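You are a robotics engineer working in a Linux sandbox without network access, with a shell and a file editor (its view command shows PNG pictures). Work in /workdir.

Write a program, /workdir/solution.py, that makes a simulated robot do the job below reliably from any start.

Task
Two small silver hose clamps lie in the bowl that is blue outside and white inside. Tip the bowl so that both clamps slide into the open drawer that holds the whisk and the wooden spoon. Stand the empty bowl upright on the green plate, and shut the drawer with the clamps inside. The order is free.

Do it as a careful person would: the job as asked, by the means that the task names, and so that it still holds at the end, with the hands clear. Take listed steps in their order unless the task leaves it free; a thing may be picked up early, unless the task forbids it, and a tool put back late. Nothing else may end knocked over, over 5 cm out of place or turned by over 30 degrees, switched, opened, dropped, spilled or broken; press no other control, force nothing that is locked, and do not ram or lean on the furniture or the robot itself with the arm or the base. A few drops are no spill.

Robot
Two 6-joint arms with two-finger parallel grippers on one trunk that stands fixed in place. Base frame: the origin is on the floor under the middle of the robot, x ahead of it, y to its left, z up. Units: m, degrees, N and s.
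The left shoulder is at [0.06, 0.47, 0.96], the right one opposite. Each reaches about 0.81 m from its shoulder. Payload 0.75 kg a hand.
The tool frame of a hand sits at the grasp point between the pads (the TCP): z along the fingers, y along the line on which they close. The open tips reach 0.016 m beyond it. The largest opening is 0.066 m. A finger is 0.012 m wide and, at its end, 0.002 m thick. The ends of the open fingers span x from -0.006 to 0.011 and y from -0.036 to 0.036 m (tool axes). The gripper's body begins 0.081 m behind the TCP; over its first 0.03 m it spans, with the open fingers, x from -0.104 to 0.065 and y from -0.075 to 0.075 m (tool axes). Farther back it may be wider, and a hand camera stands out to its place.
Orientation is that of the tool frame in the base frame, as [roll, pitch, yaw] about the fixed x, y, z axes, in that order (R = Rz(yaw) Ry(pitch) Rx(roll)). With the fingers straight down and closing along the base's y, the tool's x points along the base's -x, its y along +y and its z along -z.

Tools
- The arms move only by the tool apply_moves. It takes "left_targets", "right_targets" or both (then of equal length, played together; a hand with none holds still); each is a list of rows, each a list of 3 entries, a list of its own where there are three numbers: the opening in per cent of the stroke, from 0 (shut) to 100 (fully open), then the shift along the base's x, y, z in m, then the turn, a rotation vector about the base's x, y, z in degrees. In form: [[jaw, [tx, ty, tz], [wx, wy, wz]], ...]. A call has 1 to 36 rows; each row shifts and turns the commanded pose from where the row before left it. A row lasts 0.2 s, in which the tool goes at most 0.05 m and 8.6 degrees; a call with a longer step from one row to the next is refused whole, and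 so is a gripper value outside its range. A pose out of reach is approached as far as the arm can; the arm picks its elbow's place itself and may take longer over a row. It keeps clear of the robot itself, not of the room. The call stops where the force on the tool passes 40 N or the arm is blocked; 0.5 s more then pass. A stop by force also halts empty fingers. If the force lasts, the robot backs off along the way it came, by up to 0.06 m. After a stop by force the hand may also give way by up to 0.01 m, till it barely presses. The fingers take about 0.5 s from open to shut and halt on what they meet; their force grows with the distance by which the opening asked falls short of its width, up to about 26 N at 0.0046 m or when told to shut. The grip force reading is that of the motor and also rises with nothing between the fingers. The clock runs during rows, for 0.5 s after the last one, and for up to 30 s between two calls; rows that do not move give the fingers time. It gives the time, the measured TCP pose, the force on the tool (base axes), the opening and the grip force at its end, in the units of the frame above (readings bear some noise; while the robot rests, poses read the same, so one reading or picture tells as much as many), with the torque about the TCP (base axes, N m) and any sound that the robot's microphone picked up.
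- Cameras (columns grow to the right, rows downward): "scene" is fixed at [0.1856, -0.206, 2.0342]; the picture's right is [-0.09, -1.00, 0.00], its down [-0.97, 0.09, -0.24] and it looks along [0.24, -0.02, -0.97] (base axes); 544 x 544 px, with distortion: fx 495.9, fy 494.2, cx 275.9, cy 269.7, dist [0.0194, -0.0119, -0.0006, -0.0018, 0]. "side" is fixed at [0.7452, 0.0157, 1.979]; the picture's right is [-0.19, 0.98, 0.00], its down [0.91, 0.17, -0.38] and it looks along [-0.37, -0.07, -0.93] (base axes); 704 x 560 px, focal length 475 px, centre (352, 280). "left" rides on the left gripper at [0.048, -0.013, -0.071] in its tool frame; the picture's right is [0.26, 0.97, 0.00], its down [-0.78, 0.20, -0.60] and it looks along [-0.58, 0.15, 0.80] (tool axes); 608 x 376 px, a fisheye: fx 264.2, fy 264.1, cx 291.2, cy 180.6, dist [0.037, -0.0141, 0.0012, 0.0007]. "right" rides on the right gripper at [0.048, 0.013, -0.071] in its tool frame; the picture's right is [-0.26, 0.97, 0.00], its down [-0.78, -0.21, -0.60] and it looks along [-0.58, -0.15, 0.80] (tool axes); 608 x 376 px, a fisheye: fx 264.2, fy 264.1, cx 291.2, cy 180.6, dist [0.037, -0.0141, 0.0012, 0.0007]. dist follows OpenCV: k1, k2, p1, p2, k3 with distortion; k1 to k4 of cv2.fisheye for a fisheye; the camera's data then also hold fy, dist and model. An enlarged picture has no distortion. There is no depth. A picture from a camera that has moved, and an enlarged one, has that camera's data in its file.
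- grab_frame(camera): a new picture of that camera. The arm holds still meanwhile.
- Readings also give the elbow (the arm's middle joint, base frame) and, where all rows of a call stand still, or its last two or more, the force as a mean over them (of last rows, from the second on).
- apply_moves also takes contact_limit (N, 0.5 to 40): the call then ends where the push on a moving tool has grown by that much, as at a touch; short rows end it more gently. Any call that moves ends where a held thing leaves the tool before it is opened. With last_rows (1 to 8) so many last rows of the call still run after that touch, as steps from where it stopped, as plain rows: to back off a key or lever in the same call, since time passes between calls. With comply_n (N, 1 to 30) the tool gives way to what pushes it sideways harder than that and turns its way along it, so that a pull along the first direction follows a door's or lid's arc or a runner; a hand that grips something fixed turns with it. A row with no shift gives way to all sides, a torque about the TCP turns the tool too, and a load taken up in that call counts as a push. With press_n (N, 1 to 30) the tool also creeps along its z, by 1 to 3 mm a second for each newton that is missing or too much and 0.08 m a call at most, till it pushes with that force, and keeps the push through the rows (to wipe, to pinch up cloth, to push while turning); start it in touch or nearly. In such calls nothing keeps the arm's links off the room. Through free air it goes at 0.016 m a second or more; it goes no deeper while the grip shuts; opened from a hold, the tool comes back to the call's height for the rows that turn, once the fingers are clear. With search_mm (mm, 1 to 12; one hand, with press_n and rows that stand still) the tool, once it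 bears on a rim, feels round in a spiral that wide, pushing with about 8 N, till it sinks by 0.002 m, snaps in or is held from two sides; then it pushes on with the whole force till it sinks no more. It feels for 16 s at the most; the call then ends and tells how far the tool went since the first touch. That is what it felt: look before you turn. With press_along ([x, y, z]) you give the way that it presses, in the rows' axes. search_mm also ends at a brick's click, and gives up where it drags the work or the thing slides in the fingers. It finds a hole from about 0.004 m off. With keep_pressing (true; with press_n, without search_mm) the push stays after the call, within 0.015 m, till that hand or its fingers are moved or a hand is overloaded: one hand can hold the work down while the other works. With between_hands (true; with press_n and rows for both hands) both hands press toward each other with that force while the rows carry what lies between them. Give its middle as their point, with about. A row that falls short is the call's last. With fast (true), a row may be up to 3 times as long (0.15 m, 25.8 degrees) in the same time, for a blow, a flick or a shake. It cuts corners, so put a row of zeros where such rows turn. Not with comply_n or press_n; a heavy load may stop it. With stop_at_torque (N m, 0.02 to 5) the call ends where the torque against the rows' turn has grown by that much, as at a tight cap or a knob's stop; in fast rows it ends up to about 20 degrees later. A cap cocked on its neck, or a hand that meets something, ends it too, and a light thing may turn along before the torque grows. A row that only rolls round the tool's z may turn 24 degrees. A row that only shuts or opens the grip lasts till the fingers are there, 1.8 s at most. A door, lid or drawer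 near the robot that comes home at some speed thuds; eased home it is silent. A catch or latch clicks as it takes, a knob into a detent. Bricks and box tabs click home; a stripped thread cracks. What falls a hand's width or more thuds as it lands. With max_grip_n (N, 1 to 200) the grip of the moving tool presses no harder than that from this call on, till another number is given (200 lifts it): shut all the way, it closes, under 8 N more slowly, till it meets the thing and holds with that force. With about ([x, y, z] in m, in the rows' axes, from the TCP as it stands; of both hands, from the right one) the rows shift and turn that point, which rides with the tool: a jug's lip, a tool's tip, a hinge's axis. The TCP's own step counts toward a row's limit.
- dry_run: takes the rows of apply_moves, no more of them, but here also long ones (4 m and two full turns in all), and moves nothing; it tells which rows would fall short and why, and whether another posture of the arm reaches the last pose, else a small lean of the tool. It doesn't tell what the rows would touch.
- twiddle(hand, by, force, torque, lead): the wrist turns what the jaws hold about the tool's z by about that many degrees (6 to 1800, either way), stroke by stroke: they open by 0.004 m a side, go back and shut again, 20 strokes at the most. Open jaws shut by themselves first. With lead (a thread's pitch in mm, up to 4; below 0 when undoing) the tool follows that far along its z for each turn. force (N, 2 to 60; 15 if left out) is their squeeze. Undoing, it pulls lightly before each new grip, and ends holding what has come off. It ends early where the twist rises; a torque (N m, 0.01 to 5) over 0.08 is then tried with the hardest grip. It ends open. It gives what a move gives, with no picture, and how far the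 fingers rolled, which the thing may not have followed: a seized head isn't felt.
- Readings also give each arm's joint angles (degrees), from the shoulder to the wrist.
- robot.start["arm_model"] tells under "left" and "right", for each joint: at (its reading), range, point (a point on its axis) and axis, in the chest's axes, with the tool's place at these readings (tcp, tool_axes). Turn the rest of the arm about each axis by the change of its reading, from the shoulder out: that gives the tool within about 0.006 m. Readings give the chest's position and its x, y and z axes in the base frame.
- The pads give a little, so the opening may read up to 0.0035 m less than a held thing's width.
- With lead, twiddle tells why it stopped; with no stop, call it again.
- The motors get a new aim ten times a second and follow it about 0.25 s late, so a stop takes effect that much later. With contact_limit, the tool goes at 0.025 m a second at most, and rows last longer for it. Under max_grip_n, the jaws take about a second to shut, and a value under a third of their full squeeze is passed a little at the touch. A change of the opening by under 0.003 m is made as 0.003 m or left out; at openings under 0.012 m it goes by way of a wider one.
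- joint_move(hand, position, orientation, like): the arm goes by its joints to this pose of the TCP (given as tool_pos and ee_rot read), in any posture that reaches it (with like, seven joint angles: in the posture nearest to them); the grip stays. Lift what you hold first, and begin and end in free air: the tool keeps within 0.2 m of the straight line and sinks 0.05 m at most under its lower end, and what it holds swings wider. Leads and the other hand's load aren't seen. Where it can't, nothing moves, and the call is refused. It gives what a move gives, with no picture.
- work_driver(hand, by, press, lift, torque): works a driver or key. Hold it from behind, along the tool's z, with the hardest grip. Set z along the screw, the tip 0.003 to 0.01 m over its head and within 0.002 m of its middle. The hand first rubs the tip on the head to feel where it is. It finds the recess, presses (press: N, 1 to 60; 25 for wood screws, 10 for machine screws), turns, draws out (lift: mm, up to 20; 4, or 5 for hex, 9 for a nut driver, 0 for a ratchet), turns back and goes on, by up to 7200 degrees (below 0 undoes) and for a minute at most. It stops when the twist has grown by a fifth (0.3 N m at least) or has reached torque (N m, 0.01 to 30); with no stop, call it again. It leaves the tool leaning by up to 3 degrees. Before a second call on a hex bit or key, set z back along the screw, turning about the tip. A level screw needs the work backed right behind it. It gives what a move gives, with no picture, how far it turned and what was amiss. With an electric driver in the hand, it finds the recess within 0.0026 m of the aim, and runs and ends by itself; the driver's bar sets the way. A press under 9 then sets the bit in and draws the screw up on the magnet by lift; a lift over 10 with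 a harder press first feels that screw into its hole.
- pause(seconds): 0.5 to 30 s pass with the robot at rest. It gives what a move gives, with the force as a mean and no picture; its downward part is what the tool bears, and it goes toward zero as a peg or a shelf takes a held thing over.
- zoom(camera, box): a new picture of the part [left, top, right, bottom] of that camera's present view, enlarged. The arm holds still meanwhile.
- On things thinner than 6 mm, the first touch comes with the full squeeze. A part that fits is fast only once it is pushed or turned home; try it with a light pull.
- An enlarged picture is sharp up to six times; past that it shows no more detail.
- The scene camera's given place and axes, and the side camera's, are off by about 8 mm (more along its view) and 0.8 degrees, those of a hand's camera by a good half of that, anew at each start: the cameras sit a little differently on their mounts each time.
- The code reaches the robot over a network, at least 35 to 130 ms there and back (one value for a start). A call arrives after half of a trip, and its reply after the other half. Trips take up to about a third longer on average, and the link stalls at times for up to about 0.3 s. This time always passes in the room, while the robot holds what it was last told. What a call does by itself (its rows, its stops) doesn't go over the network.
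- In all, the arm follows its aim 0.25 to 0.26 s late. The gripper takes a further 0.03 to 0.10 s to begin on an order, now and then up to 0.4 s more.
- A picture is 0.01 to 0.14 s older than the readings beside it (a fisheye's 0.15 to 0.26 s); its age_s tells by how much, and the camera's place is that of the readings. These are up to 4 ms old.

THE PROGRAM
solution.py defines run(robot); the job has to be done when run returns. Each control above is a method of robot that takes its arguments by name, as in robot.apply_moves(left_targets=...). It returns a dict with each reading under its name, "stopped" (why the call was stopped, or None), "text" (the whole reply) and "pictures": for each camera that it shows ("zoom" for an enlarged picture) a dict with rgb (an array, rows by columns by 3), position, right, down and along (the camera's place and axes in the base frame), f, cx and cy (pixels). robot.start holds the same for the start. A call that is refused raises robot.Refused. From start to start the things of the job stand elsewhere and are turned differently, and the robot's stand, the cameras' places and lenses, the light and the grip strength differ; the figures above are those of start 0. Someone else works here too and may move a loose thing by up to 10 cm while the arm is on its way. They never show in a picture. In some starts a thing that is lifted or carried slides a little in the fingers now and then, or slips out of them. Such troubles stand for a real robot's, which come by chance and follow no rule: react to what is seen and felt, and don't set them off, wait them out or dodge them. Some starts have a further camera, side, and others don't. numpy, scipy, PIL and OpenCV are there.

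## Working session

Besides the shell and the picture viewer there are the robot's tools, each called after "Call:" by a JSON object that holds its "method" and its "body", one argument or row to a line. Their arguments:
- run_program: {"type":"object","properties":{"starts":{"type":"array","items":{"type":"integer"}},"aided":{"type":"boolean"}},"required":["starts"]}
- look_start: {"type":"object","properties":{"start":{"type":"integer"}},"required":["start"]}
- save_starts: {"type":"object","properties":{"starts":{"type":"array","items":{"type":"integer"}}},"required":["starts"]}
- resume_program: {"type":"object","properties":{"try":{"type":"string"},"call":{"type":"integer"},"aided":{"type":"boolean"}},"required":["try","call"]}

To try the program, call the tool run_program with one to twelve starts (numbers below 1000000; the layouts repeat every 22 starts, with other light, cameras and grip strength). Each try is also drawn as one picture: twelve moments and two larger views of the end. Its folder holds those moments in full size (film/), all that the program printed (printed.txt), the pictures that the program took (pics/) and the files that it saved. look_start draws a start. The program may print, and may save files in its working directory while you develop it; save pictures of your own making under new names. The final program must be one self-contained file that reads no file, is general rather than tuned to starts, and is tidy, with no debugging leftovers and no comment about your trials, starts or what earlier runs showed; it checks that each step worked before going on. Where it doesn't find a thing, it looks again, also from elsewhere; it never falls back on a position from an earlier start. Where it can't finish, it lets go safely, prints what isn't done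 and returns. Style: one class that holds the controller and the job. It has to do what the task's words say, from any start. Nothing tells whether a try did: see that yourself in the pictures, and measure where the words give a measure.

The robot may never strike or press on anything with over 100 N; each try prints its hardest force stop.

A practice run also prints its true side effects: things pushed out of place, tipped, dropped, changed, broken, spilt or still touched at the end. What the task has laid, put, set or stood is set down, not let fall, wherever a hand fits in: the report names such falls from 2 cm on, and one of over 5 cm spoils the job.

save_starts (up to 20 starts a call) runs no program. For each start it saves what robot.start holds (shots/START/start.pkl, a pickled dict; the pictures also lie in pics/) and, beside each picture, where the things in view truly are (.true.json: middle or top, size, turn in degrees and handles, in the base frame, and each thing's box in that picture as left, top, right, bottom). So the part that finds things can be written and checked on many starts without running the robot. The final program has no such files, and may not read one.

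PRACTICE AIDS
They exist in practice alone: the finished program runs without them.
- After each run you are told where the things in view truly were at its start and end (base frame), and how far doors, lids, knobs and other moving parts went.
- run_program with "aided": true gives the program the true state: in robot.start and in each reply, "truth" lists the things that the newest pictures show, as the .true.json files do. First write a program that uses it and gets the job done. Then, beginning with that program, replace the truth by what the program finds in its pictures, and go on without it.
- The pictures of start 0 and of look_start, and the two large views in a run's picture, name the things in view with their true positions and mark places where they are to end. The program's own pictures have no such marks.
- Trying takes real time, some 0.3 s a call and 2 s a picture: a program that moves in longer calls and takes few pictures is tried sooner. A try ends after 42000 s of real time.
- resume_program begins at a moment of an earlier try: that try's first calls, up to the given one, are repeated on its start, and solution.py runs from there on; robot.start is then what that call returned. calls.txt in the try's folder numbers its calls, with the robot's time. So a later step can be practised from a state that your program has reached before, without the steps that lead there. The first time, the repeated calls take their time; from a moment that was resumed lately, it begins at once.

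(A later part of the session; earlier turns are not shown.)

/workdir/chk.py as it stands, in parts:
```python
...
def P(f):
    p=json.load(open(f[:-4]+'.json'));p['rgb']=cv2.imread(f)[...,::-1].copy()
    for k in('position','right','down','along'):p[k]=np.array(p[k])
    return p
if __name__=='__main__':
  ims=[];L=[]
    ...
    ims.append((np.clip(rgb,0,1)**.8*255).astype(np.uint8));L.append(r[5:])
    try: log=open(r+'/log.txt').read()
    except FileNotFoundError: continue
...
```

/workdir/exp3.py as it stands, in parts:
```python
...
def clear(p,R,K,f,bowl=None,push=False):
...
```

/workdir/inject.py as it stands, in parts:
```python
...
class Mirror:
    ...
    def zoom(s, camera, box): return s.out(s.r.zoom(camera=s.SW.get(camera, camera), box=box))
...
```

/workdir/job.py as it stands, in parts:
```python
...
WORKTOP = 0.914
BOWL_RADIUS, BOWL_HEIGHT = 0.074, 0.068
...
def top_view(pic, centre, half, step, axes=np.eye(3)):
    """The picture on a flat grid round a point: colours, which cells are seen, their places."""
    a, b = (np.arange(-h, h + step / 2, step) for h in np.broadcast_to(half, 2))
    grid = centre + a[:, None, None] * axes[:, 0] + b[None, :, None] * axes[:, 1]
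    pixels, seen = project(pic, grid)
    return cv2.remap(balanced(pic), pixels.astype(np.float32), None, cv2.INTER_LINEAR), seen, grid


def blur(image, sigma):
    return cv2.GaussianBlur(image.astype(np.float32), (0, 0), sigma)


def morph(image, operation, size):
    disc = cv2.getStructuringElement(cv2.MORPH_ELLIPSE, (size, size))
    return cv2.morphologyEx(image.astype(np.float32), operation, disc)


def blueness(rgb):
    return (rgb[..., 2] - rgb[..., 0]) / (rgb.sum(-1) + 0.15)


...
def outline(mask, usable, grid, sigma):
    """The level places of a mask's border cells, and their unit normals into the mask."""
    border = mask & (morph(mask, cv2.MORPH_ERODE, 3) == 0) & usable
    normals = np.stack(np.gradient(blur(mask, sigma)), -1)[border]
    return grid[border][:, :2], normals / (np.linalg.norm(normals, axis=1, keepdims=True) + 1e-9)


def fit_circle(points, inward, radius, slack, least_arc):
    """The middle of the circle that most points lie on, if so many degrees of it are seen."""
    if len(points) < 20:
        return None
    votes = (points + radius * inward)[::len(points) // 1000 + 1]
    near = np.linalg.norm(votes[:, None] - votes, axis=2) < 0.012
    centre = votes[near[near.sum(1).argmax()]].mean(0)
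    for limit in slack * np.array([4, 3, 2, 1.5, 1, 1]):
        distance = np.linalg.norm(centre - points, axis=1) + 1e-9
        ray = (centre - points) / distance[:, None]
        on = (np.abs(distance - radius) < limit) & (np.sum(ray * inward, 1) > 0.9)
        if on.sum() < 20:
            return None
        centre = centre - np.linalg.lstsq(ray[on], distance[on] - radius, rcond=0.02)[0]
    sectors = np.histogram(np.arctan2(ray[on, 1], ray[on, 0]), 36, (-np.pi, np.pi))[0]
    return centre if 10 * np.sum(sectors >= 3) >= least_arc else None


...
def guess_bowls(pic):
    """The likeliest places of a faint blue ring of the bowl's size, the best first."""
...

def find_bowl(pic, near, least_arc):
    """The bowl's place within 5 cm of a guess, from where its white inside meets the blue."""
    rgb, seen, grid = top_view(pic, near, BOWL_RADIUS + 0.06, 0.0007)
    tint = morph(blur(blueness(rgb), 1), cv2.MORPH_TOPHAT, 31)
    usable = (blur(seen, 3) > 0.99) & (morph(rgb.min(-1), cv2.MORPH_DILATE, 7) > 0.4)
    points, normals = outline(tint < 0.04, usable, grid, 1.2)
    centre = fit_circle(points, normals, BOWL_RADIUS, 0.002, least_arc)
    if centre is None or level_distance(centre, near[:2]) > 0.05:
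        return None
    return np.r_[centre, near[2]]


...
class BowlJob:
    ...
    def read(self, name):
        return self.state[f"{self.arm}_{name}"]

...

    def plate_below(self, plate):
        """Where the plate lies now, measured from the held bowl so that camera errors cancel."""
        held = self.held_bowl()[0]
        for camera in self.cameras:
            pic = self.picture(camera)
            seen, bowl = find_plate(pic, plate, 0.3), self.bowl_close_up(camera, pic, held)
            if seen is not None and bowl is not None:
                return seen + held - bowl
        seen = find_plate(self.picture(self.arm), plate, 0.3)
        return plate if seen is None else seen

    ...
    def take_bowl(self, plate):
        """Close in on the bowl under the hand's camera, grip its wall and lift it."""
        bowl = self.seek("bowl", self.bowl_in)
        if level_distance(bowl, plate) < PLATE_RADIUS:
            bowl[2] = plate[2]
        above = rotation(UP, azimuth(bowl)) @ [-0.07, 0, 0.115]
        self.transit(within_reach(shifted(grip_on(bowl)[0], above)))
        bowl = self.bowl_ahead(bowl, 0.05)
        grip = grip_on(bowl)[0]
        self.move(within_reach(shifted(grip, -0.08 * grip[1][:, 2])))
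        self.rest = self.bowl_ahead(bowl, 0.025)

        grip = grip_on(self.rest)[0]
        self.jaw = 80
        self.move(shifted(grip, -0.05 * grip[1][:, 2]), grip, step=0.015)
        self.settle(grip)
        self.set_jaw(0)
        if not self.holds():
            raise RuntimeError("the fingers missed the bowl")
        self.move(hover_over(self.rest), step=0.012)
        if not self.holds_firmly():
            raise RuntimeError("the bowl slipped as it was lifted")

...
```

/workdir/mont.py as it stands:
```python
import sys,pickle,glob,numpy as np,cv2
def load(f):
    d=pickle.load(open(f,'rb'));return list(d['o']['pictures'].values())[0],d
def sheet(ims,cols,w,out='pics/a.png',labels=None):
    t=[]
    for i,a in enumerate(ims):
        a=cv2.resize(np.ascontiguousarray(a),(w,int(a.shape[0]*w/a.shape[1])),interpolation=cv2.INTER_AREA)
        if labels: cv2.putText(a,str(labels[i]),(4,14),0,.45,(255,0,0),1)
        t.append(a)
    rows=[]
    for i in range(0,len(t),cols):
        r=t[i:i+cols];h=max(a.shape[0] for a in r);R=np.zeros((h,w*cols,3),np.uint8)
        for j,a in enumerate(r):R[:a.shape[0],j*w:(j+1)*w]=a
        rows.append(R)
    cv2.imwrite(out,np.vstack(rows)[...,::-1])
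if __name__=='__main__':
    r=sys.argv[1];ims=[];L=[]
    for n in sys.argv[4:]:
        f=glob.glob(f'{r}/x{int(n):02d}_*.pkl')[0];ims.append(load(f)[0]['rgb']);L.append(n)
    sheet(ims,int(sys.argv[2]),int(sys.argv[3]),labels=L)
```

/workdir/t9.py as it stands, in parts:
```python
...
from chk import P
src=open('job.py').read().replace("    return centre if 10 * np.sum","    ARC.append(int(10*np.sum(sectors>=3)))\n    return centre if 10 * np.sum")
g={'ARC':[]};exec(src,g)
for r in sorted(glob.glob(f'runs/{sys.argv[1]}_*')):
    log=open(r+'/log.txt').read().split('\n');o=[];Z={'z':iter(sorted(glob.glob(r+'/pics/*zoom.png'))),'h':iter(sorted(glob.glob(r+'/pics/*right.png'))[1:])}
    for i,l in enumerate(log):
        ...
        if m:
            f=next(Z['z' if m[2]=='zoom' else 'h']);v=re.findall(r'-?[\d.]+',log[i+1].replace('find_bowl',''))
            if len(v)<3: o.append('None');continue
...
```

Call:
{"method": "run_program", "body": {
  "starts": [200,201,202,203,204,205,206,207,208,209,210,211]
}}

```text
start 200: the program ran to its end; ended at 93 s after 52 calls; force stops 0; side effects: none; picture: runs/015_start200/film.png
truly, at the start (base frame, m): cereal bowl middle [0.658, -0.304, 0.948], turned -135.0 degrees; utensil drawer top [0.55, -0.086, 0.701], turned -135.0 degrees; hose clamp middle [0.656, -0.306, 0.928], turned -135.0 degrees; hose clamp middle [0.648, -0.314, 0.928], turned -135.0 degrees; side plate middle [0.518, -0.493, 0.924], turned 62.0 degrees; utensil drawer middle [0.521, -0.057, 0.727], slid to 0.38 (shut 0.0, open 0.42); mug middle [0.442, -0.838, 0.961], turned -165.0 degrees; teacup middle [0.396, -0.997, 0.945], turned 5.0 degrees; towel drawer middle [0.316, -0.797, 0.725], slid to 0.0 (shut 0.0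, open 0.42)
truly, at the end (base frame, m): cereal bowl middle [0.517, -0.492, 0.954], turned -155.0 degrees; side plate middle [0.518, -0.493, 0.924], turned 62.0 degrees; utensil drawer middle [0.789, -0.325, 0.727], slid to -0.0 (shut 0.0, open 0.42); mug middle [0.442, -0.838, 0.961], turned -165.0 degrees; teacup middle [0.396, -0.997, 0.945], turned 5.0 degrees; towel drawer middle [0.316, -0.797, 0.725], slid to 0.0 (shut 0.0, open 0.42)
truly, parts that move: utensil drawer slides from 0 (shut) to 420 (open) mm: 380 at the start, 0 to 380 on the way, -0 at the end; towel drawer slides from 0 (shut) to 420 (open) mm: 0 at the start, 0 to 0 on the way, 0 at the end; supply cupboard door turns from 0 (shut) to 105 (open) degrees: 0 at the start, 0 to 0 on the way, 0 at the end
Done.

start 201: the program ran to its end; ended at 108 s after 55 calls; force stops 0; side effects: none; picture: runs/015_start201/film.png
truly, at the start (base frame, m): cereal bowl middle [0.658, -0.304, 0.948], turned -135.0 degrees; utensil drawer top [0.55, -0.086, 0.701], turned -135.0 degrees; hose clamp middle [0.656, -0.306, 0.928], turned -135.0 degrees; hose clamp middle [0.648, -0.314, 0.928], turned -135.0 degrees; side plate middle [0.415, -0.549, 0.924], turned -160.0 degrees; utensil drawer middle [0.521, -0.057, 0.727], slid to 0.38 (shut 0.0, open 0.42); bottle brush middle [0.446, -0.177, 0.733], turned -45.0 degrees
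truly, at the end (base frame, m): cereal bowl middle [0.419, -0.547, 0.954], turned -162.0 degrees; side plate middle [0.415, -0.549, 0.924], turned -160.0 degrees; utensil drawer middle [0.789, -0.325, 0.727], slid to 0.0 (shut 0.0, open 0.42); mug middle [0.442, -0.838, 0.961], turned -165.0 degrees; teacup middle [0.396, -0.997, 0.945], turned 5.0 degrees
truly, parts that move: utensil drawer slides from 0 (shut) to 420 (open) mm: 380 at the start, 0 to 380 on the way, 0 at the end; towel drawer slides from 0 (shut) to 420 (open) mm: 0 at the start, 0 to 0 on the way, 0 at the end
Done.

start 202: the program ran to its end; ended at 115 s after 74 calls; force stops 0; side effects: none; picture: runs/015_start202/film.png
truly, at the start (base frame, m): cereal bowl middle [0.658, -0.304, 0.948], turned -135.0 degrees; utensil drawer top [0.55, -0.086, 0.701], turned -135.0 degrees; hose clamp middle [0.656, -0.306, 0.928], turned -135.0 degrees; hose clamp middle [0.648, -0.314, 0.928], turned -135.0 degrees; side plate middle [0.492, -0.531, 0.924], turned 133.0 degrees; utensil drawer middle [0.521, -0.057, 0.727], slid to 0.38 (shut 0.0, open 0.42)
truly, at the end (base frame, m): cereal bowl middle [0.493, -0.531, 0.954], turned -157.0 degrees; side plate middle [0.492, -0.531, 0.924], turned 133.0 degrees; utensil drawer middle [0.789, -0.325, 0.727], slid to 0.0 (shut 0.0, open 0.42); mug middle [0.442, -0.838, 0.961], turned -165.0 degrees; teacup middle [0.396, -0.997, 0.945], turned 5.0 degrees; towel drawer middle [0.316, -0.797, 0.725], slid to 0.0 (shut 0.0, open 0.42)
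truly, parts that move: utensil drawer slides from 0 (shut) to 420 (open) mm: 380 at the start, 0 to 380 on the way, 0 at the end; towel drawer slides from 0 (shut) to 420 (open) mm: 0 at the start, 0 to 0 on the way, 0 at the end; supply cupboard door turns from 0 (shut) to 105 (open) degrees: 0 at the start, 0 to 0 on the way, 0 at the end
Trouble: the bowl is no longer where it was seen.
Done.

start 203: the program ran to its end; ended at 103 s after 53 calls; force stops 0; side effects: none; picture: runs/015_start203/film.png
truly, at the start (base frame, m): cereal bowl middle [0.658, -0.304, 0.948], turned -135.0 degrees; utensil drawer top [0.55, -0.086, 0.701], turned -135.0 degrees; hose clamp middle [0.655, -0.306, 0.928], turned -135.0 degrees; hose clamp middle [0.648, -0.314, 0.928], turned -135.0 degrees; side plate middle [0.464, -0.543, 0.924], turned -147.0 degrees; utensil drawer middle [0.521, -0.057, 0.727], slid to 0.38 (shut 0.0, open 0.42); bottle brush middle [0.445, -0.177, 0.733], turned -45.0 degrees
truly, at the end (base frame, m): cereal bowl middle [0.464, -0.539, 0.954], turned -159.0 degrees; side plate middle [0.464, -0.543, 0.924], turned -147.0 degrees; utensil drawer middle [0.789, -0.326, 0.727], slid to 0.0 (shut 0.0, open 0.42); mug middle [0.442, -0.838, 0.961], turned -165.0 degrees; teacup middle [0.396, -0.997, 0.945], turned 5.0 degrees
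truly, parts that move: utensil drawer slides from 0 (shut) to 420 (open) mm: 380 at the start, 0 to 380 on the way, 0 at the end; towel drawer slides from 0 (shut) to 420 (open) mm: 0 at the start, 0 to 0 on the way, 0 at the end
Done.

start 204: the program ran to its end; ended at 95 s after 53 calls; force stops 0; side effects: none; picture: runs/015_start204/film.png
truly, at the start (base frame, m): cereal bowl middle [0.658, -0.375, 0.948], turned -135.0 degrees; utensil drawer top [0.55, -0.157, 0.701], turned -135.0 degrees; hose clamp middle [0.655, -0.377, 0.928], turned -135.0 degrees; hose clamp middle [0.648, -0.384, 0.928], turned -135.0 degrees; side plate middle [0.456, -0.572, 0.924], turned -154.0 degrees; utensil drawer middle [0.521, -0.128, 0.727], slid to 0.38 (shut 0.0, open 0.42)
truly, at the end (base frame, m): cereal bowl middle [0.456, -0.573, 0.954], turned -163.0 degrees; side plate middle [0.456, -0.572, 0.924], turned -154.0 degrees; utensil drawer middle [0.789, -0.396, 0.727], slid to 0.0 (shut 0.0, open 0.42); mug middle [0.442, -0.909, 0.961], turned -165.0 degrees
truly, parts that move: utensil drawer slides from 0 (shut) to 420 (open) mm: 380 at the start, 0 to 380 on the way, 0 at the end; towel drawer slides from 0 (shut) to 420 (open) mm: 0 at the start, 0 to 0 on the way, 0 at the end
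Done.

start 205: the program ran to its end; ended at 100 s after 57 calls; force stops 0; side effects: none; picture: runs/015_start205/film.png
truly, at the start (base frame, m): cereal bowl middle [0.658, -0.304, 0.948], turned -135.0 degrees; utensil drawer top [0.55, -0.086, 0.701], turned -135.0 degrees; hose clamp middle [0.655, -0.306, 0.928], turned -135.0 degrees; hose clamp middle [0.648, -0.314, 0.928], turned -135.0 degrees; side plate middle [0.478, -0.436, 0.924], turned -141.0 degrees; utensil drawer middle [0.521, -0.057, 0.727], slid to 0.38 (shut 0.0, open 0.42)
truly, at the end (base frame, m): cereal bowl middle [0.476, -0.435, 0.954], turned -142.0 degrees; side plate middle [0.478, -0.436, 0.924], turned -141.0 degrees; utensil drawer middle [0.789, -0.326, 0.727], slid to 0.0 (shut 0.0, open 0.42); mug middle [0.442, -0.838, 0.961], turned -165.0 degrees; teacup middle [0.396, -0.997, 0.945], turned 5.0 degrees
truly, parts that move: utensil drawer slides from 0 (shut) to 420 (open) mm: 380 at the start, 0 to 380 on the way, 0 at the end; towel drawer slides from 0 (shut) to 420 (open) mm: 0 at the start, 0 to 0 on the way, 0 at the end
Done.

start 206: the program ran to its end; ended at 104 s after 58 calls; force stops 0; side effects: none; picture: runs/015_start206/film.png
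truly, at the start (base frame, m): cereal bowl middle [0.658, -0.375, 0.948], turned -135.0 degrees; utensil drawer top [0.55, -0.157, 0.701], turned -135.0 degrees; hose clamp middle [0.656, -0.377, 0.928], turned -135.0 degrees; hose clamp middle [0.648, -0.384, 0.928], turned -135.0 degrees; side plate middle [0.467, -0.563, 0.924], turned 72.0 degrees; utensil drawer middle [0.521, -0.127, 0.727], slid to 0.38 (shut 0.0, open 0.42); bottle brush middle [0.446, -0.247, 0.733], turned -45.0 degrees
truly, at the end (base frame, m): cereal bowl middle [0.468, -0.559, 0.954], turned -151.0 degrees; side plate middle [0.467, -0.563, 0.924], turned 72.0 degrees; utensil drawer middle [0.789, -0.396, 0.727], slid to 0.0 (shut 0.0, open 0.42); mug middle [0.442, -0.909, 0.961], turned -165.0 degrees
truly, parts that move: utensil drawer slides from 0 (shut) to 420 (open) mm: 380 at the start, 0 to 380 on the way, 0 at the end; towel drawer slides from 0 (shut) to 420 (open) mm: 0 at the start, 0 to 0 on the way, 0 at the end
Done.

start 207: the program ran to its end; ended at 107 s after 59 calls; force stops 0; side effects: none; picture: runs/015_start207/film.png
truly, at the start (base frame, m): cereal bowl middle [0.693, -0.339, 0.948], turned -135.0 degrees; utensil drawer top [0.585, -0.122, 0.701], turned -135.0 degrees; hose clamp middle [0.691, -0.342, 0.928], turned -135.0 degrees; hose clamp middle [0.683, -0.349, 0.928], turned -135.0 degrees; side plate middle [0.513, -0.499, 0.924], turned -137.0 degrees; utensil drawer middle [0.556, -0.092, 0.727], slid to 0.38 (shut 0.0, open 0.42); bottle brush middle [0.481, -0.212, 0.733], turned -45.0 degrees
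truly, at the end (base frame, m): cereal bowl middle [0.507, -0.497, 0.954], turned -154.0 degrees; side plate middle [0.513, -0.499, 0.924], turned -137.0 degrees; utensil drawer middle [0.825, -0.361, 0.727], slid to 0.0 (shut 0.0, open 0.42); mug middle [0.477, -0.873, 0.961], turned -165.0 degrees
truly, parts that move: utensil drawer slides from 0 (shut) to 420 (open) mm: 380 at the start, 0 to 380 on the way, 0 at the end; towel drawer slides from 0 (shut) to 420 (open) mm: 0 at the start, 0 to 0 on the way, 0 at the end
Done.

start 208: the program ran to its end; ended at 101 s after 55 calls; force stops 0; side effects: none; picture: runs/015_start208/film.png
truly, at the start (base frame, m): cereal bowl middle [0.658, -0.375, 0.948], turned -135.0 degrees; utensil drawer top [0.55, -0.157, 0.701], turned -135.0 degrees; hose clamp middle [0.656, -0.377, 0.928], turned -135.0 degrees; hose clamp middle [0.648, -0.384, 0.928], turned -135.0 degrees; side plate middle [0.496, -0.534, 0.924], turned -79.0 degrees; utensil drawer middle [0.521, -0.127, 0.727], slid to 0.38 (shut 0.0, open 0.42)
truly, at the end (base frame, m): cereal bowl middle [0.494, -0.538, 0.954], turned -155.0 degrees; side plate middle [0.497, -0.534, 0.924], turned -79.0 degrees; utensil drawer middle [0.789, -0.396, 0.727], slid to -0.0 (shut 0.0, open 0.42); mug middle [0.442, -0.909, 0.961], turned -165.0 degrees
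truly, parts that move: utensil drawer slides from 0 (shut) to 420 (open) mm: 380 at the start, -0 to 380 on the way, -0 at the end; towel drawer slides from 0 (shut) to 420 (open) mm: 0 at the start, 0 to 0 on the way, 0 at the end
Done.

start 209: the program ran to its end; ended at 100 s after 58 calls; force stops 0; side effects: none; picture: runs/015_start209/film.png
truly, at the start (base frame, m): cereal bowl middle [0.693, -0.339, 0.948], turned -135.0 degrees; utensil drawer top [0.585, -0.122, 0.701], turned -135.0 degrees; hose clamp middle [0.691, -0.342, 0.928], turned -135.0 degrees; hose clamp middle [0.683, -0.349, 0.928], turned -135.0 degrees; side plate middle [0.5, -0.51, 0.924], turned 55.0 degrees; utensil drawer middle [0.556, -0.092, 0.727], slid to 0.38 (shut 0.0, open 0.42); bottle brush middle [0.481, -0.212, 0.733], turned -45.0 degrees
truly, at the end (base frame, m): cereal bowl middle [0.501, -0.506, 0.954], turned -144.0 degrees; side plate middle [0.5, -0.51, 0.924], turned 55.0 degrees; utensil drawer middle [0.825, -0.361, 0.727], slid to 0.0 (shut 0.0, open 0.42); mug middle [0.477, -0.873, 0.961], turned -165.0 degrees
truly, parts that move: utensil drawer slides from 0 (shut) to 420 (open) mm: 380 at the start, 0 to 380 on the way, 0 at the end; towel drawer slides from 0 (shut) to 420 (open) mm: 0 at the start, 0 to 0 on the way, 0 at the end; supply cupboard door turns from 0 (shut) to 105 (open) degrees: 0 at the start, 0 to 0 on the way, 0 at the end
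Done.

start 210: the program ran to its end; ended at 98 s after 54 calls; force stops 0; side effects: none; picture: runs/015_start210/film.png
truly, at the start (base frame, m): cereal bowl middle [0.658, -0.304, 0.948], turned -135.0 degrees; utensil drawer top [0.55, -0.086, 0.701], turned -135.0 degrees; hose clamp middle [0.655, -0.306, 0.928], turned -135.0 degrees; hose clamp middle [0.648, -0.314, 0.928], turned -135.0 degrees; side plate middle [0.497, -0.463, 0.924], turned 103.0 degrees; utensil drawer middle [0.521, -0.057, 0.727], slid to 0.38 (shut 0.0, open 0.42); bottle brush middle [0.445, -0.177, 0.733], turned -45.0 degrees
truly, at the end (base frame, m): cereal bowl middle [0.497, -0.46, 0.954], turned -147.0 degrees; side plate middle [0.497, -0.463, 0.924], turned 103.0 degrees; utensil drawer middle [0.789, -0.326, 0.727], slid to 0.0 (shut 0.0, open 0.42); mug middle [0.442, -0.838, 0.961], turned -165.0 degrees; teacup middle [0.396, -0.997, 0.945], turned 5.0 degrees; towel drawer middle [0.316, -0.797, 0.725], slid to 0.0 (shut 0.0, open 0.42)
truly, parts that move: utensil drawer slides from 0 (shut) to 420 (open) mm: 380 at the start, 0 to 380 on the way, 0 at the end; towel drawer slides from 0 (shut) to 420 (open) mm: 0 at the start, 0 to 0 on the way, 0 at the end; supply cupboard door turns from 0 (shut) to 105 (open) degrees: 0 at the start, 0 to 0 on the way, 0 at the end
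Done.

start 211: the program ran to its end; ended at 98 s after 54 calls; force stops 0; side effects: none; picture: runs/015_start211/film.png
truly, at the start (base frame, m): cereal bowl middle [0.658, -0.304, 0.948], turned -135.0 degrees; utensil drawer top [0.55, -0.086, 0.701], turned -135.0 degrees; hose clamp middle [0.656, -0.306, 0.928], turned -135.0 degrees; hose clamp middle [0.648, -0.314, 0.928], turned -135.0 degrees; side plate middle [0.462, -0.476, 0.924], turned -63.0 degrees; utensil drawer middle [0.521, -0.057, 0.727], slid to 0.38 (shut 0.0, open 0.42)
truly, at the end (base frame, m): cereal bowl middle [0.459, -0.478, 0.954], turned -155.0 degrees; side plate middle [0.462, -0.476, 0.924], turned -63.0 degrees; utensil drawer middle [0.789, -0.325, 0.727], slid to 0.0 (shut 0.0, open 0.42); mug middle [0.442, -0.838, 0.961], turned -165.0 degrees; teacup middle [0.396, -0.997, 0.945], turned 5.0 degrees; towel drawer middle [0.316, -0.797, 0.725], slid to 0.0 (shut 0.0, open 0.42)
truly, parts that move: utensil drawer slides from 0 (shut) to 420 (open) mm: 380 at the start, 0 to 380 on the way, 0 at the end; towel drawer slides from 0 (shut) to 420 (open) mm: 0 at the start, 0 to 0 on the way, 0 at the end
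Done.
```

```bash
cd /workdir && cmp job.py solution.py && python3 chk.py 015 && head -45 runs/015_start202/calls.txt | cut -c1-120; ls runs/015_start202/pics/*.png | xargs -n1 basename | tr '\n' ' '
```

```text
1 0.1 s grab_frame
2 0.3 s zoom
3 0.5 s zoom
4 0.7 s zoom
5 0.9 s zoom
6 1.1 s grab_frame
7 1.3 s zoom
8 5.6 s apply_moves
9 5.7 s grab_frame
10 5.9 s grab_frame
11 6.0 s grab_frame
12 6.1 s grab_frame
13 6.4 s grab_frame
14 6.6 s zoom
15 6.8 s zoom
16 7.0 s zoom
17 7.2 s zoom
18 13.7 s apply_moves
19 13.7 s grab_frame
20 20.2 s apply_moves
21 20.3 s grab_frame
22 20.5 s grab_frame
23 20.8 s zoom
24 20.9 s zoom
25 21.1 s zoom
26 21.3 s zoom
27 21.5 s grab_frame
28 21.7 s zoom
29 28.2 s apply_moves
30 28.3 s grab_frame
31 29.5 s apply_moves
32 29.6 s grab_frame
33 31.5 s apply_moves
34 32.4 s apply_moves
35 33.6 s apply_moves
36 35.4 s apply_moves
37 43.2 s apply_moves
38 44.4 s apply_moves
39 49.8 s apply_moves
40 57.6 s apply_moves
41 62.7 s apply_moves
42 62.8 s grab_frame
43 62.9 s grab_frame
44 63.1 s zoom
45 64.1 s apply_moves
000_left.png 000_right.png 000_scene.png 000_side.png 001_scene.png 002_zoom.png 003_zoom.png 004_zoom.png 005_zoom.png 006_side.png 007_zoom.png 010_scene.png 011_scene.png 012_side.png 013_scene.png 014_scene.png 015_zoom.png 016_zoom.png 017_zoom.png 018_zoom.png 021_right.png 024_scene.png 025_scene.png 026_zoom.png 027_zoom.png 028_zoom.png 029_zoom.png 030_side.png 031_zoom.png 034_right.png 036_right.png 051_right.png 052_scene.png 053_zoom.png 055_scene.png 056_zoom.png 070_scene.png 071_zoom.png 072_scene.png 089_scene.png 090_side.png 
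```

View /workdir/pics/a.png

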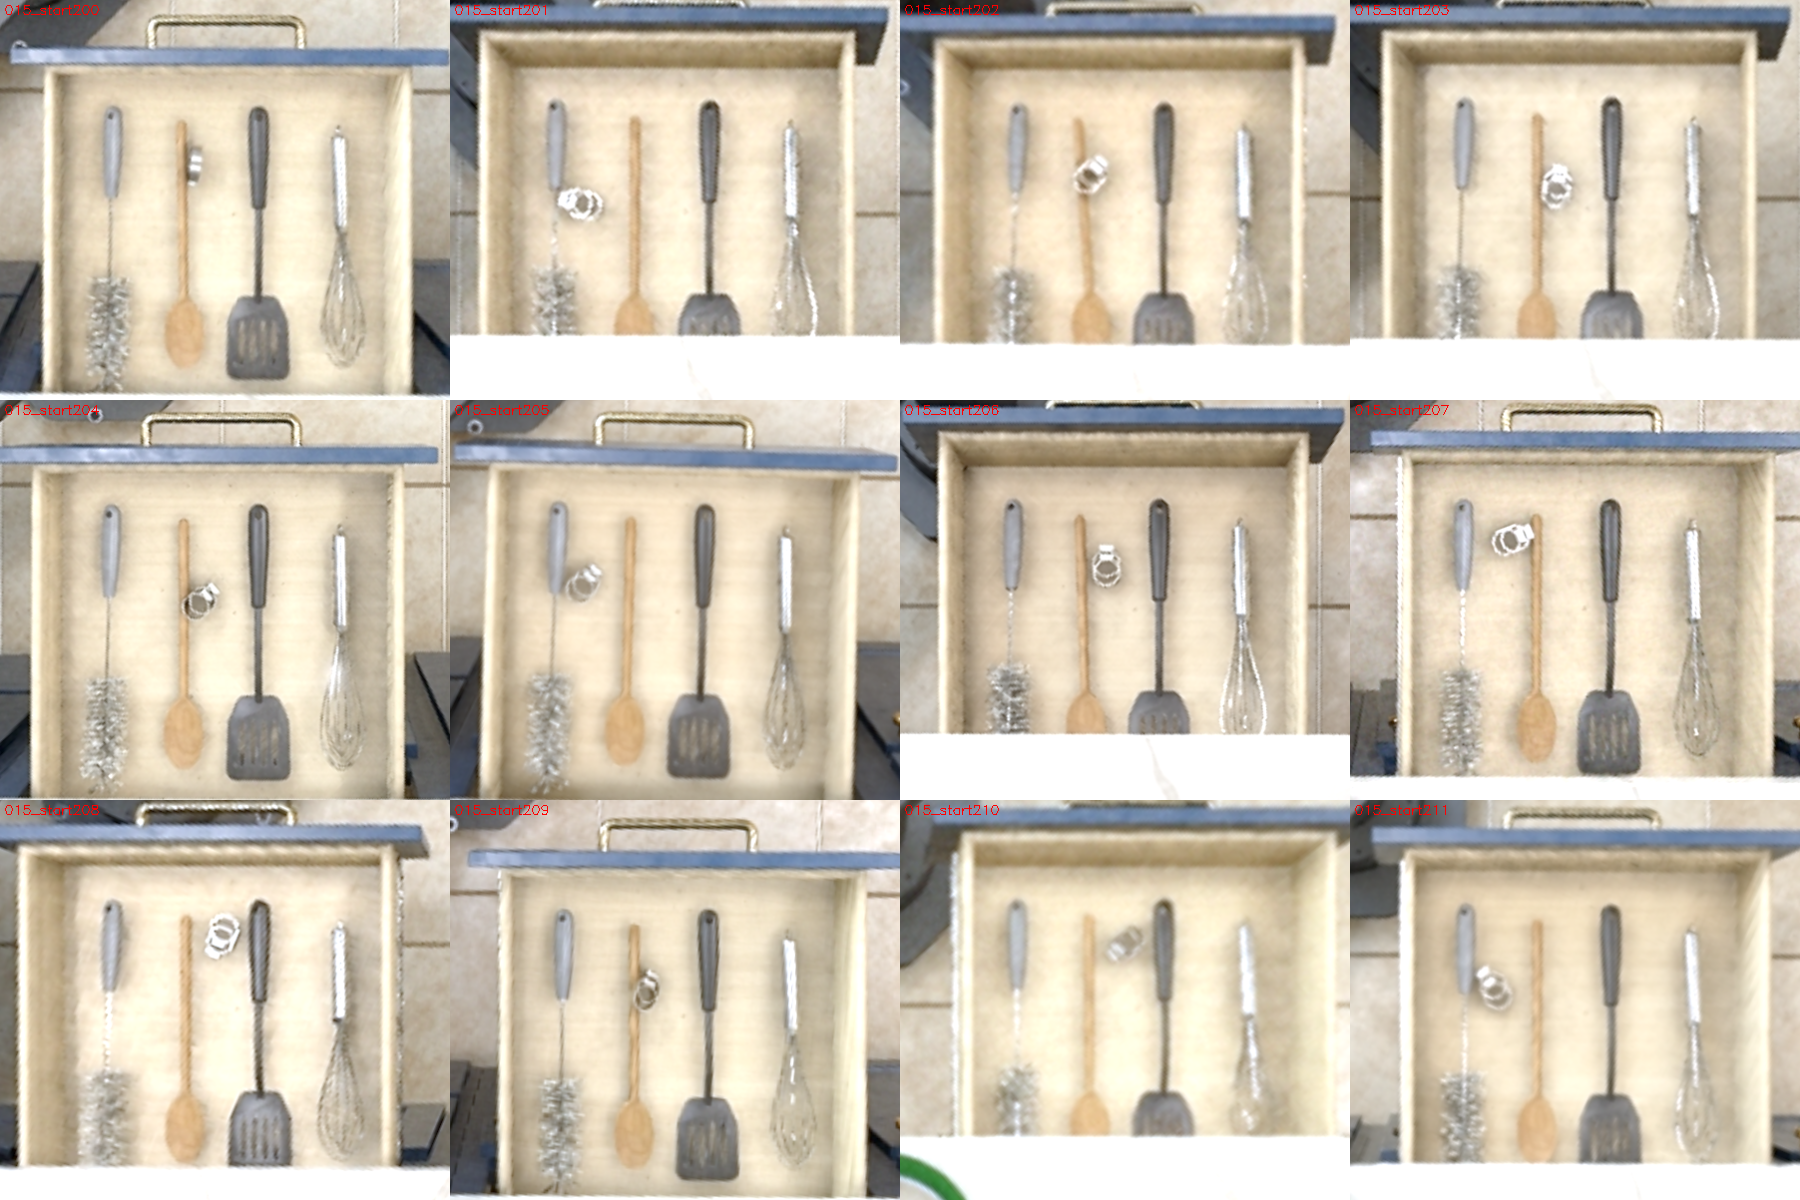

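View /workdir/runs/015_start202/film.png

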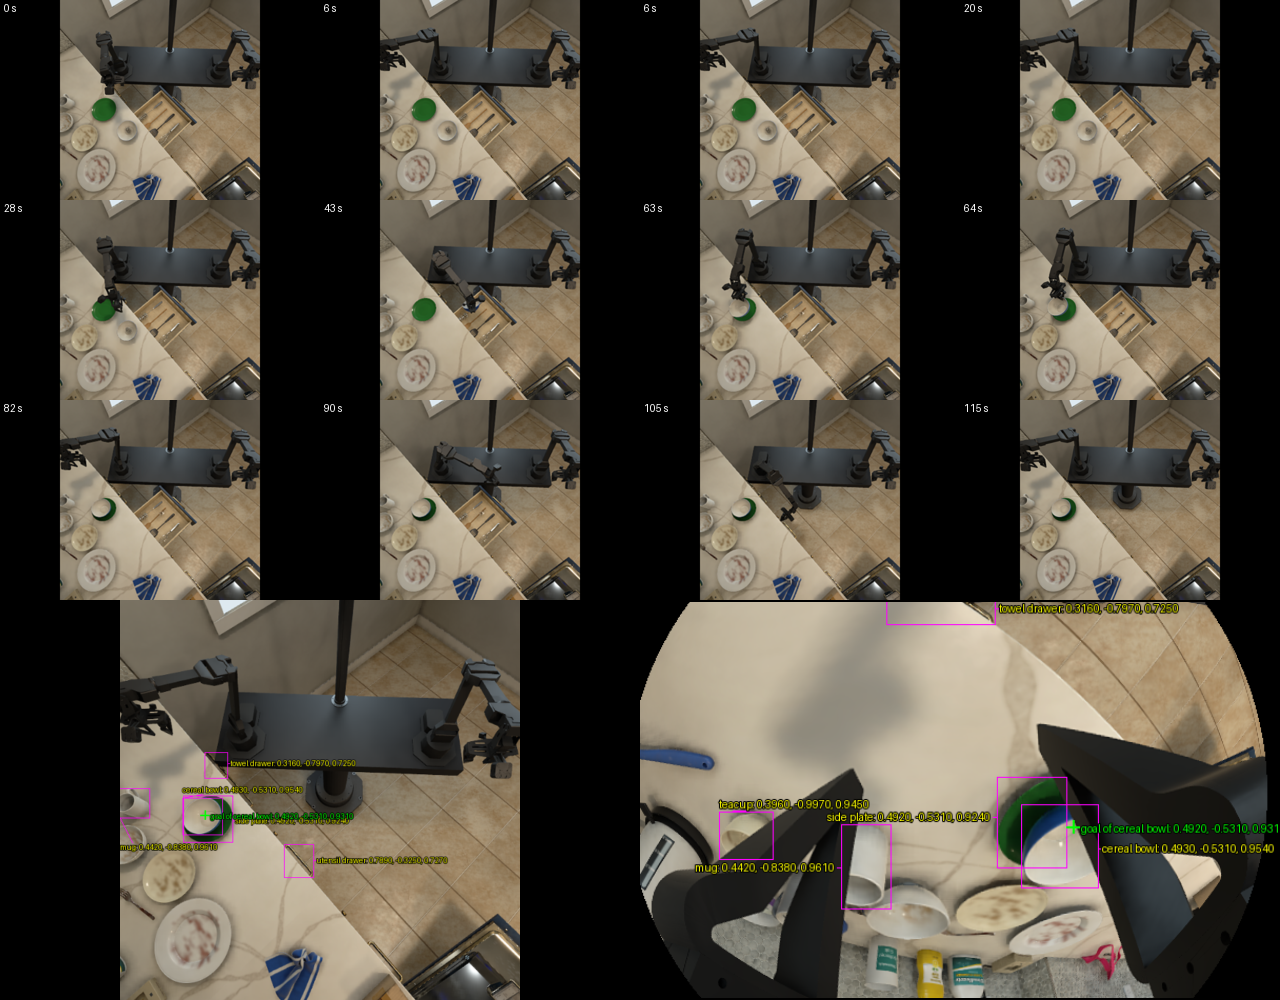

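```bash
cd /workdir && python3 - <<'E'
from chk import *
np.set_printoptions(precision=3,suppress=True)
src=open('job.py').read().replace("    return centre if 10 * np.sum","    ARC.append(int(10*np.sum(sectors>=3)))\n    return centre if 10 * np.sum")
g={'ARC':[]};exec(src,g)
d='runs/015_start202/pics/'
ims=[];L=[]
for s,zs in (('001',('002','003','004','005')),('014',('015','016','017','018')),('025',('026','027','028','029'))):
    p=P(d+s+'_scene.png');G=guess_bowls(p)
    for q,z in zip(G,zs):
        g['ARC'].clear();zp=P(d+z+'_zoom.png');r=g['find_bowl'](zp,q,90);print(s,z,q,r,g['ARC'])
        if s=='014': ims.append(zp['rgb']);L.append(z)
p=P(d+'014_scene.png')
step=.002
rgb, seen, grid = top_view(p, np.array([0.6, -.3, WORKTOP + BOWL_HEIGHT]), (0.3, .3), step)
ims+=[(np.clip(rgb,0,1)*255).astype(np.uint8),np.repeat(np.clip(128+blur(blueness(rgb),.7)*1500,0,255).astype(np.uint8)[...,None],3,2),P(d+'021_right.png')['rgb']];L+=['top','tint','hand']
sheet(ims,4,400,labels=L)
E
```

```text
001 002 [ 0.664 -0.29   0.982] None []
001 003 [ 0.504 -0.028  0.982] None [70]
001 004 [0.896 0.562 0.982] None [60]
001 005 [ 0.984 -0.464  0.982] None []
014 015 [ 0.664 -0.29   0.982] None []
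014 016 [ 0.504 -0.028  0.982] None [70]
014 017 [0.896 0.562 0.982] None [80]
014 018 [0.97  0.276 0.982] [0.933 0.274 0.982] [110]
025 026 [ 0.664 -0.29   0.982] None []
025 027 [ 0.504 -0.028  0.982] None [70]
025 028 [0.896 0.562 0.982] None [50]
025 029 [0.97  0.276 0.982] None [80]
```

View /workdir/pics/a.png

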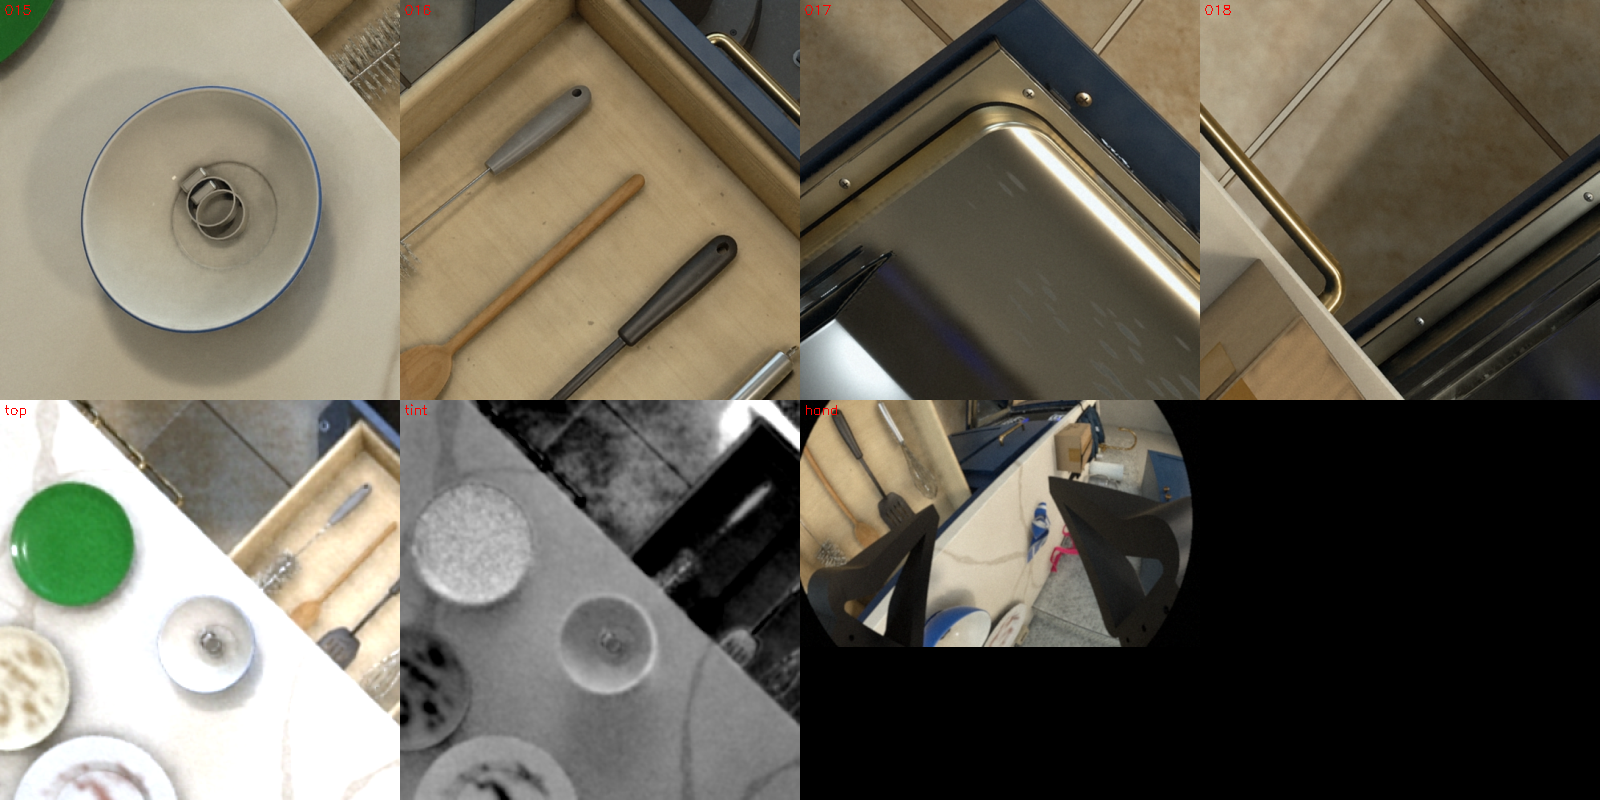

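```bash
cd /workdir && python3 - <<'E'
from chk import *
np.set_printoptions(precision=3,suppress=True)
d='runs/015_start202/pics/'
ims=[];L=[]
for z,near in (('015',[.664,-.29,.982]),('018',[.97,.276,.982])):
    pic=P(d+z+'_zoom.png');near=np.array(near)
    rgb, seen, grid = top_view(pic, near, BOWL_RADIUS + 0.06, 0.0007)
    tint = morph(blur(blueness(rgb), 1), cv2.MORPH_TOPHAT, 31)
    usable = (blur(seen, 3) > 0.99) & (morph(rgb.min(-1), cv2.MORPH_DILATE, 7) > 0.4)
    points, normals = outline(tint < 0.04, usable, grid, 1.2)
    votes = (points + BOWL_RADIUS * normals)[::len(points) // 1000 + 1]
    nr = np.linalg.norm(votes[:, None] - votes, axis=2) < 0.012
    print(z,len(points),votes[nr[nr.sum(1).argmax()]].mean(0),nr.sum(1).max(),(np.linalg.norm(votes-near[:2],axis=1)<.012).sum())
    v=np.zeros(tint.shape+(3,),np.uint8);v[tint>=.04]=90
    for q in ((votes-grid[0,0,:2])/.0007).astype(int):
        if (q>=0).all() and (q<len(v)).all(): v[q[0],q[1]]=255,255,0
    ims+=[(np.clip(rgb,0,1)*255).astype(np.uint8),np.repeat(np.clip(tint*1500,0,255).astype(np.uint8)[...,None],3,2),v];L+=[z]*3
sheet(ims,3,420,labels=L)
E
```

```text
015 1822 [ 0.666 -0.291] 282 280
018 1947 [0.934 0.265] 45 15
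```

View /workdir/pics/a.png

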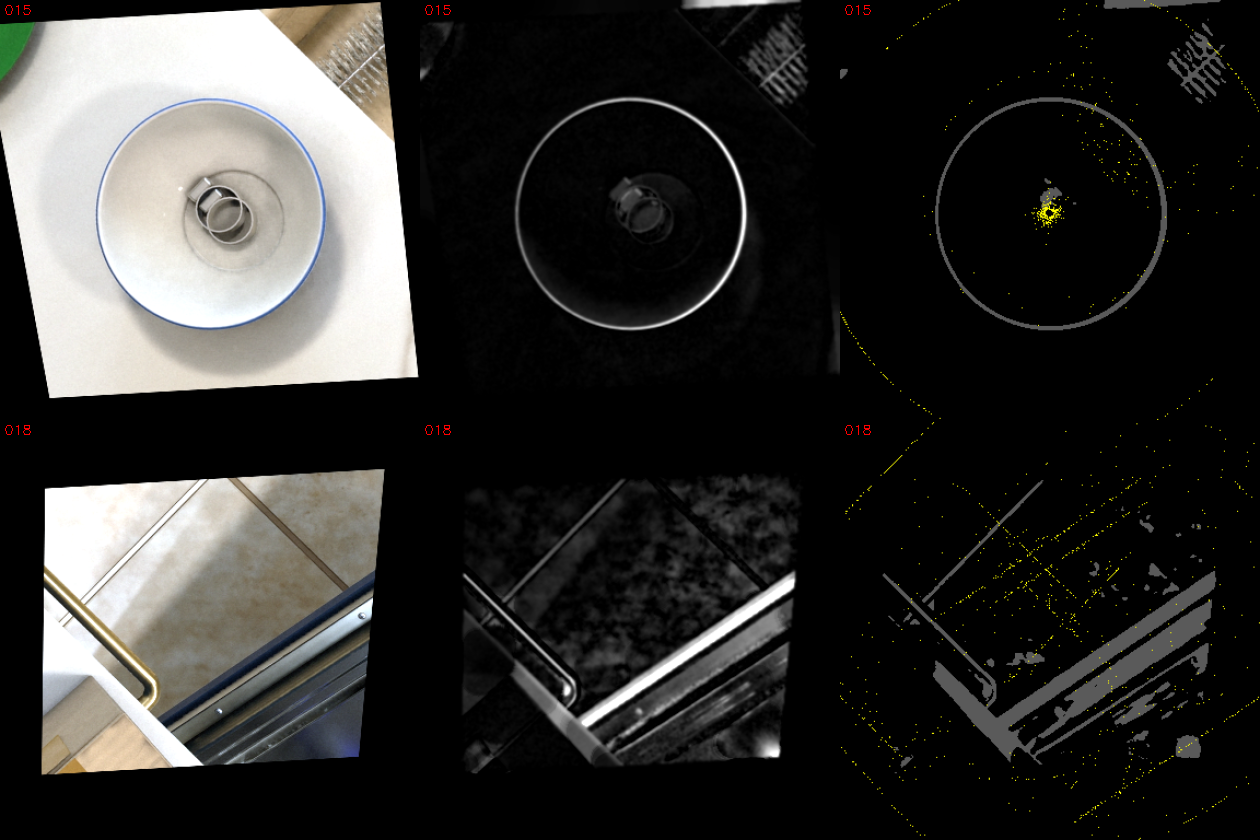

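```bash
cd /workdir && cp job.py job_v3.py && python3 - <<'E'
s=open('job.py').read()
old=s[s.index("    centre = votes[near["):s.index("    sectors = np.histogram")]
new='''    centre, apparent = votes[near[near.sum(1).argmax()]].mean(0), radius
    for limit in slack * np.array([4, 3, 2, 1.5, 1, 1]):
        distance = np.linalg.norm(centre - points, axis=1) + 1e-9
        ray = (centre - points) / distance[:, None]
        on = (np.abs(distance - apparent) < limit) & (np.sum(ray * inward, 1) > 0.9)
        if on.sum() < 20:
            return None
        centre = centre - np.linalg.lstsq(ray[on], distance[on] - radius, rcond=0.02)[0]
        apparent = np.median(np.linalg.norm(centre - points[on], axis=1))
'''
open('job.py','w').write(s.replace(old,new))
E
cat > t10.py <<'E'
import sys,re,glob,json,numpy as np,collections
from chk import P
def mod(f):
    src=open(f).read().replace("    return centre if 10 * np.sum","    ARC.append((int(10*np.sum(sectors>=3)),int(10*np.sum(sectors>=10)),np.median(distance[on])))\n    return centre if 10 * np.sum")
    g={'ARC':[]};exec(src,g);return g
G=[mod('job_v3.py'),mod('job.py')]
def both(p,near):
    o=[]
    for g in G:
        g['ARC'].clear();r=g['find_bowl'](p,near,0);o.append((r,g['ARC'][0] if g['ARC'] else (0,0,0)))
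    return o
if __name__=='__main__':
  S=collections.defaultdict(list)
  for r in sorted(glob.glob('runs/01[234]_*')):
    try: log=open(r+'/log.txt').read().split('\n')
    except FileNotFoundError: continue
    Z=iter(sorted(glob.glob(r+'/pics/*zoom.png')));H=iter(sorted(glob.glob(r+'/pics/*right.png'))[1:]);ctx=''
    for i,l in enumerate(log):
        m=re.match(r'\d+ (\S+) (scene|side|right)$',l)
        z=re.match(r'\d+ zoom',l)
        if m: ctx=m[1];cam=m[2]
        if m and cam=='right': f=next(H,None)
        if z: f=next(Z)
        if not(z or m and 'bowl_ahead' in ctx): continue
        v=re.findall(r'-?[\d.]+',log[i+1].replace('find_bowl',''))
        if len(v)<3: continue
        v=np.array(v,float);k='hand' if not z else cam+(' held' if 'plate_below' in ctx else ' onplate' if v[2]>.985 else ' free')
        (a,A),(b,B)=both(P(f),v)
        S[k].append((A[0],B[0],B[1],B[2]*1e3,np.nan if a is None or b is None else np.linalg.norm(a-b)*1e3))
  for k,v in S.items():
    v=np.array(v);print(k,len(v),'old arc',np.sort(v[:,0])[:4],'new arc',np.sort(v[:,1])[:4],'dense',np.sort(v[:,2])[:4],'r %.1f..%.1f'%(v[:,3].min(),v[:,3].max()),'diff max %.1f'%np.max(v[:,4]))
  d='runs/015_start202/pics/'
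  for z,q in (('015',(.664,-.29)),('016',(.504,-.028)),('017',(.896,.562)),('018',(.97,.276)),('005',(.984,-.464)),('029',(.97,.276))):
    print(z,both(P(d+z+'_zoom.png'),np.r_[q,.982]))
E
python3 t10.py
```

```text
scene free 60 old arc [  0. 140. 150. 160.] new arc [  0. 210. 210. 280.] dense [  0. 190. 210. 280.] r 0.0..74.4 diff max nan
hand 56 old arc [80. 80. 80. 80.] new arc [80. 80. 80. 80.] dense [60. 60. 70. 70.] r 73.8..74.3 diff max 0.4
scene held 42 old arc [160. 170. 170. 170.] new arc [160. 180. 180. 180.] dense [150. 160. 160. 170.] r 71.8..76.2 diff max 3.4
scene onplate 23 old arc [  0. 150. 160. 180.] new arc [280. 340. 360. 360.] dense [280. 330. 340. 360.] r 70.6..73.9 diff max nan
side free 4 old arc [210. 210. 220. 220.] new arc [260. 260. 260. 260.] dense [250. 250. 250. 250.] r 72.8..72.8 diff max 1.0
right free 1 old arc [120.] new arc [100.] dense [100.] r 73.9..73.9 diff max 1.4
015 [(None, (0, 0, 0)), (array([ 0.66645913, -0.29004007,  0.982     ]), (360, 360, np.float64(0.07130195698478552)))]
016 [(array([ 0.48232586, -0.01800483,  0.982     ]), (70, 60, np.float64(0.07367724228586683))), (array([ 0.48236224, -0.01802308,  0.982     ]), (60, 60, np.float64(0.07377317578420944)))]
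017 [(array([0.92453685, 0.54216161, 0.982     ]), (80, 30, np.float64(0.07424204255049527))), (array([0.92877505, 0.54568765, 0.982     ]), (80, 40, np.float64(0.07232498265323434)))]
018 [(array([0.93286358, 0.27387319, 0.982     ]), (110, 60, np.float64(0.07379486134147824))), (array([0.93275458, 0.2737891 , 0.982     ]), (90, 60, np.float64(0.07383506558382386)))]
005 [(None, (0, 0, 0)), (None, (0, 0, 0))]
029 [(array([0.92526031, 0.26621249, 0.982     ]), (80, 40, np.float64(0.07337631480196337))), (array([0.92252213, 0.26417419, 0.982     ]), (90, 60, np.float64(0.07366386099477013)))]
```

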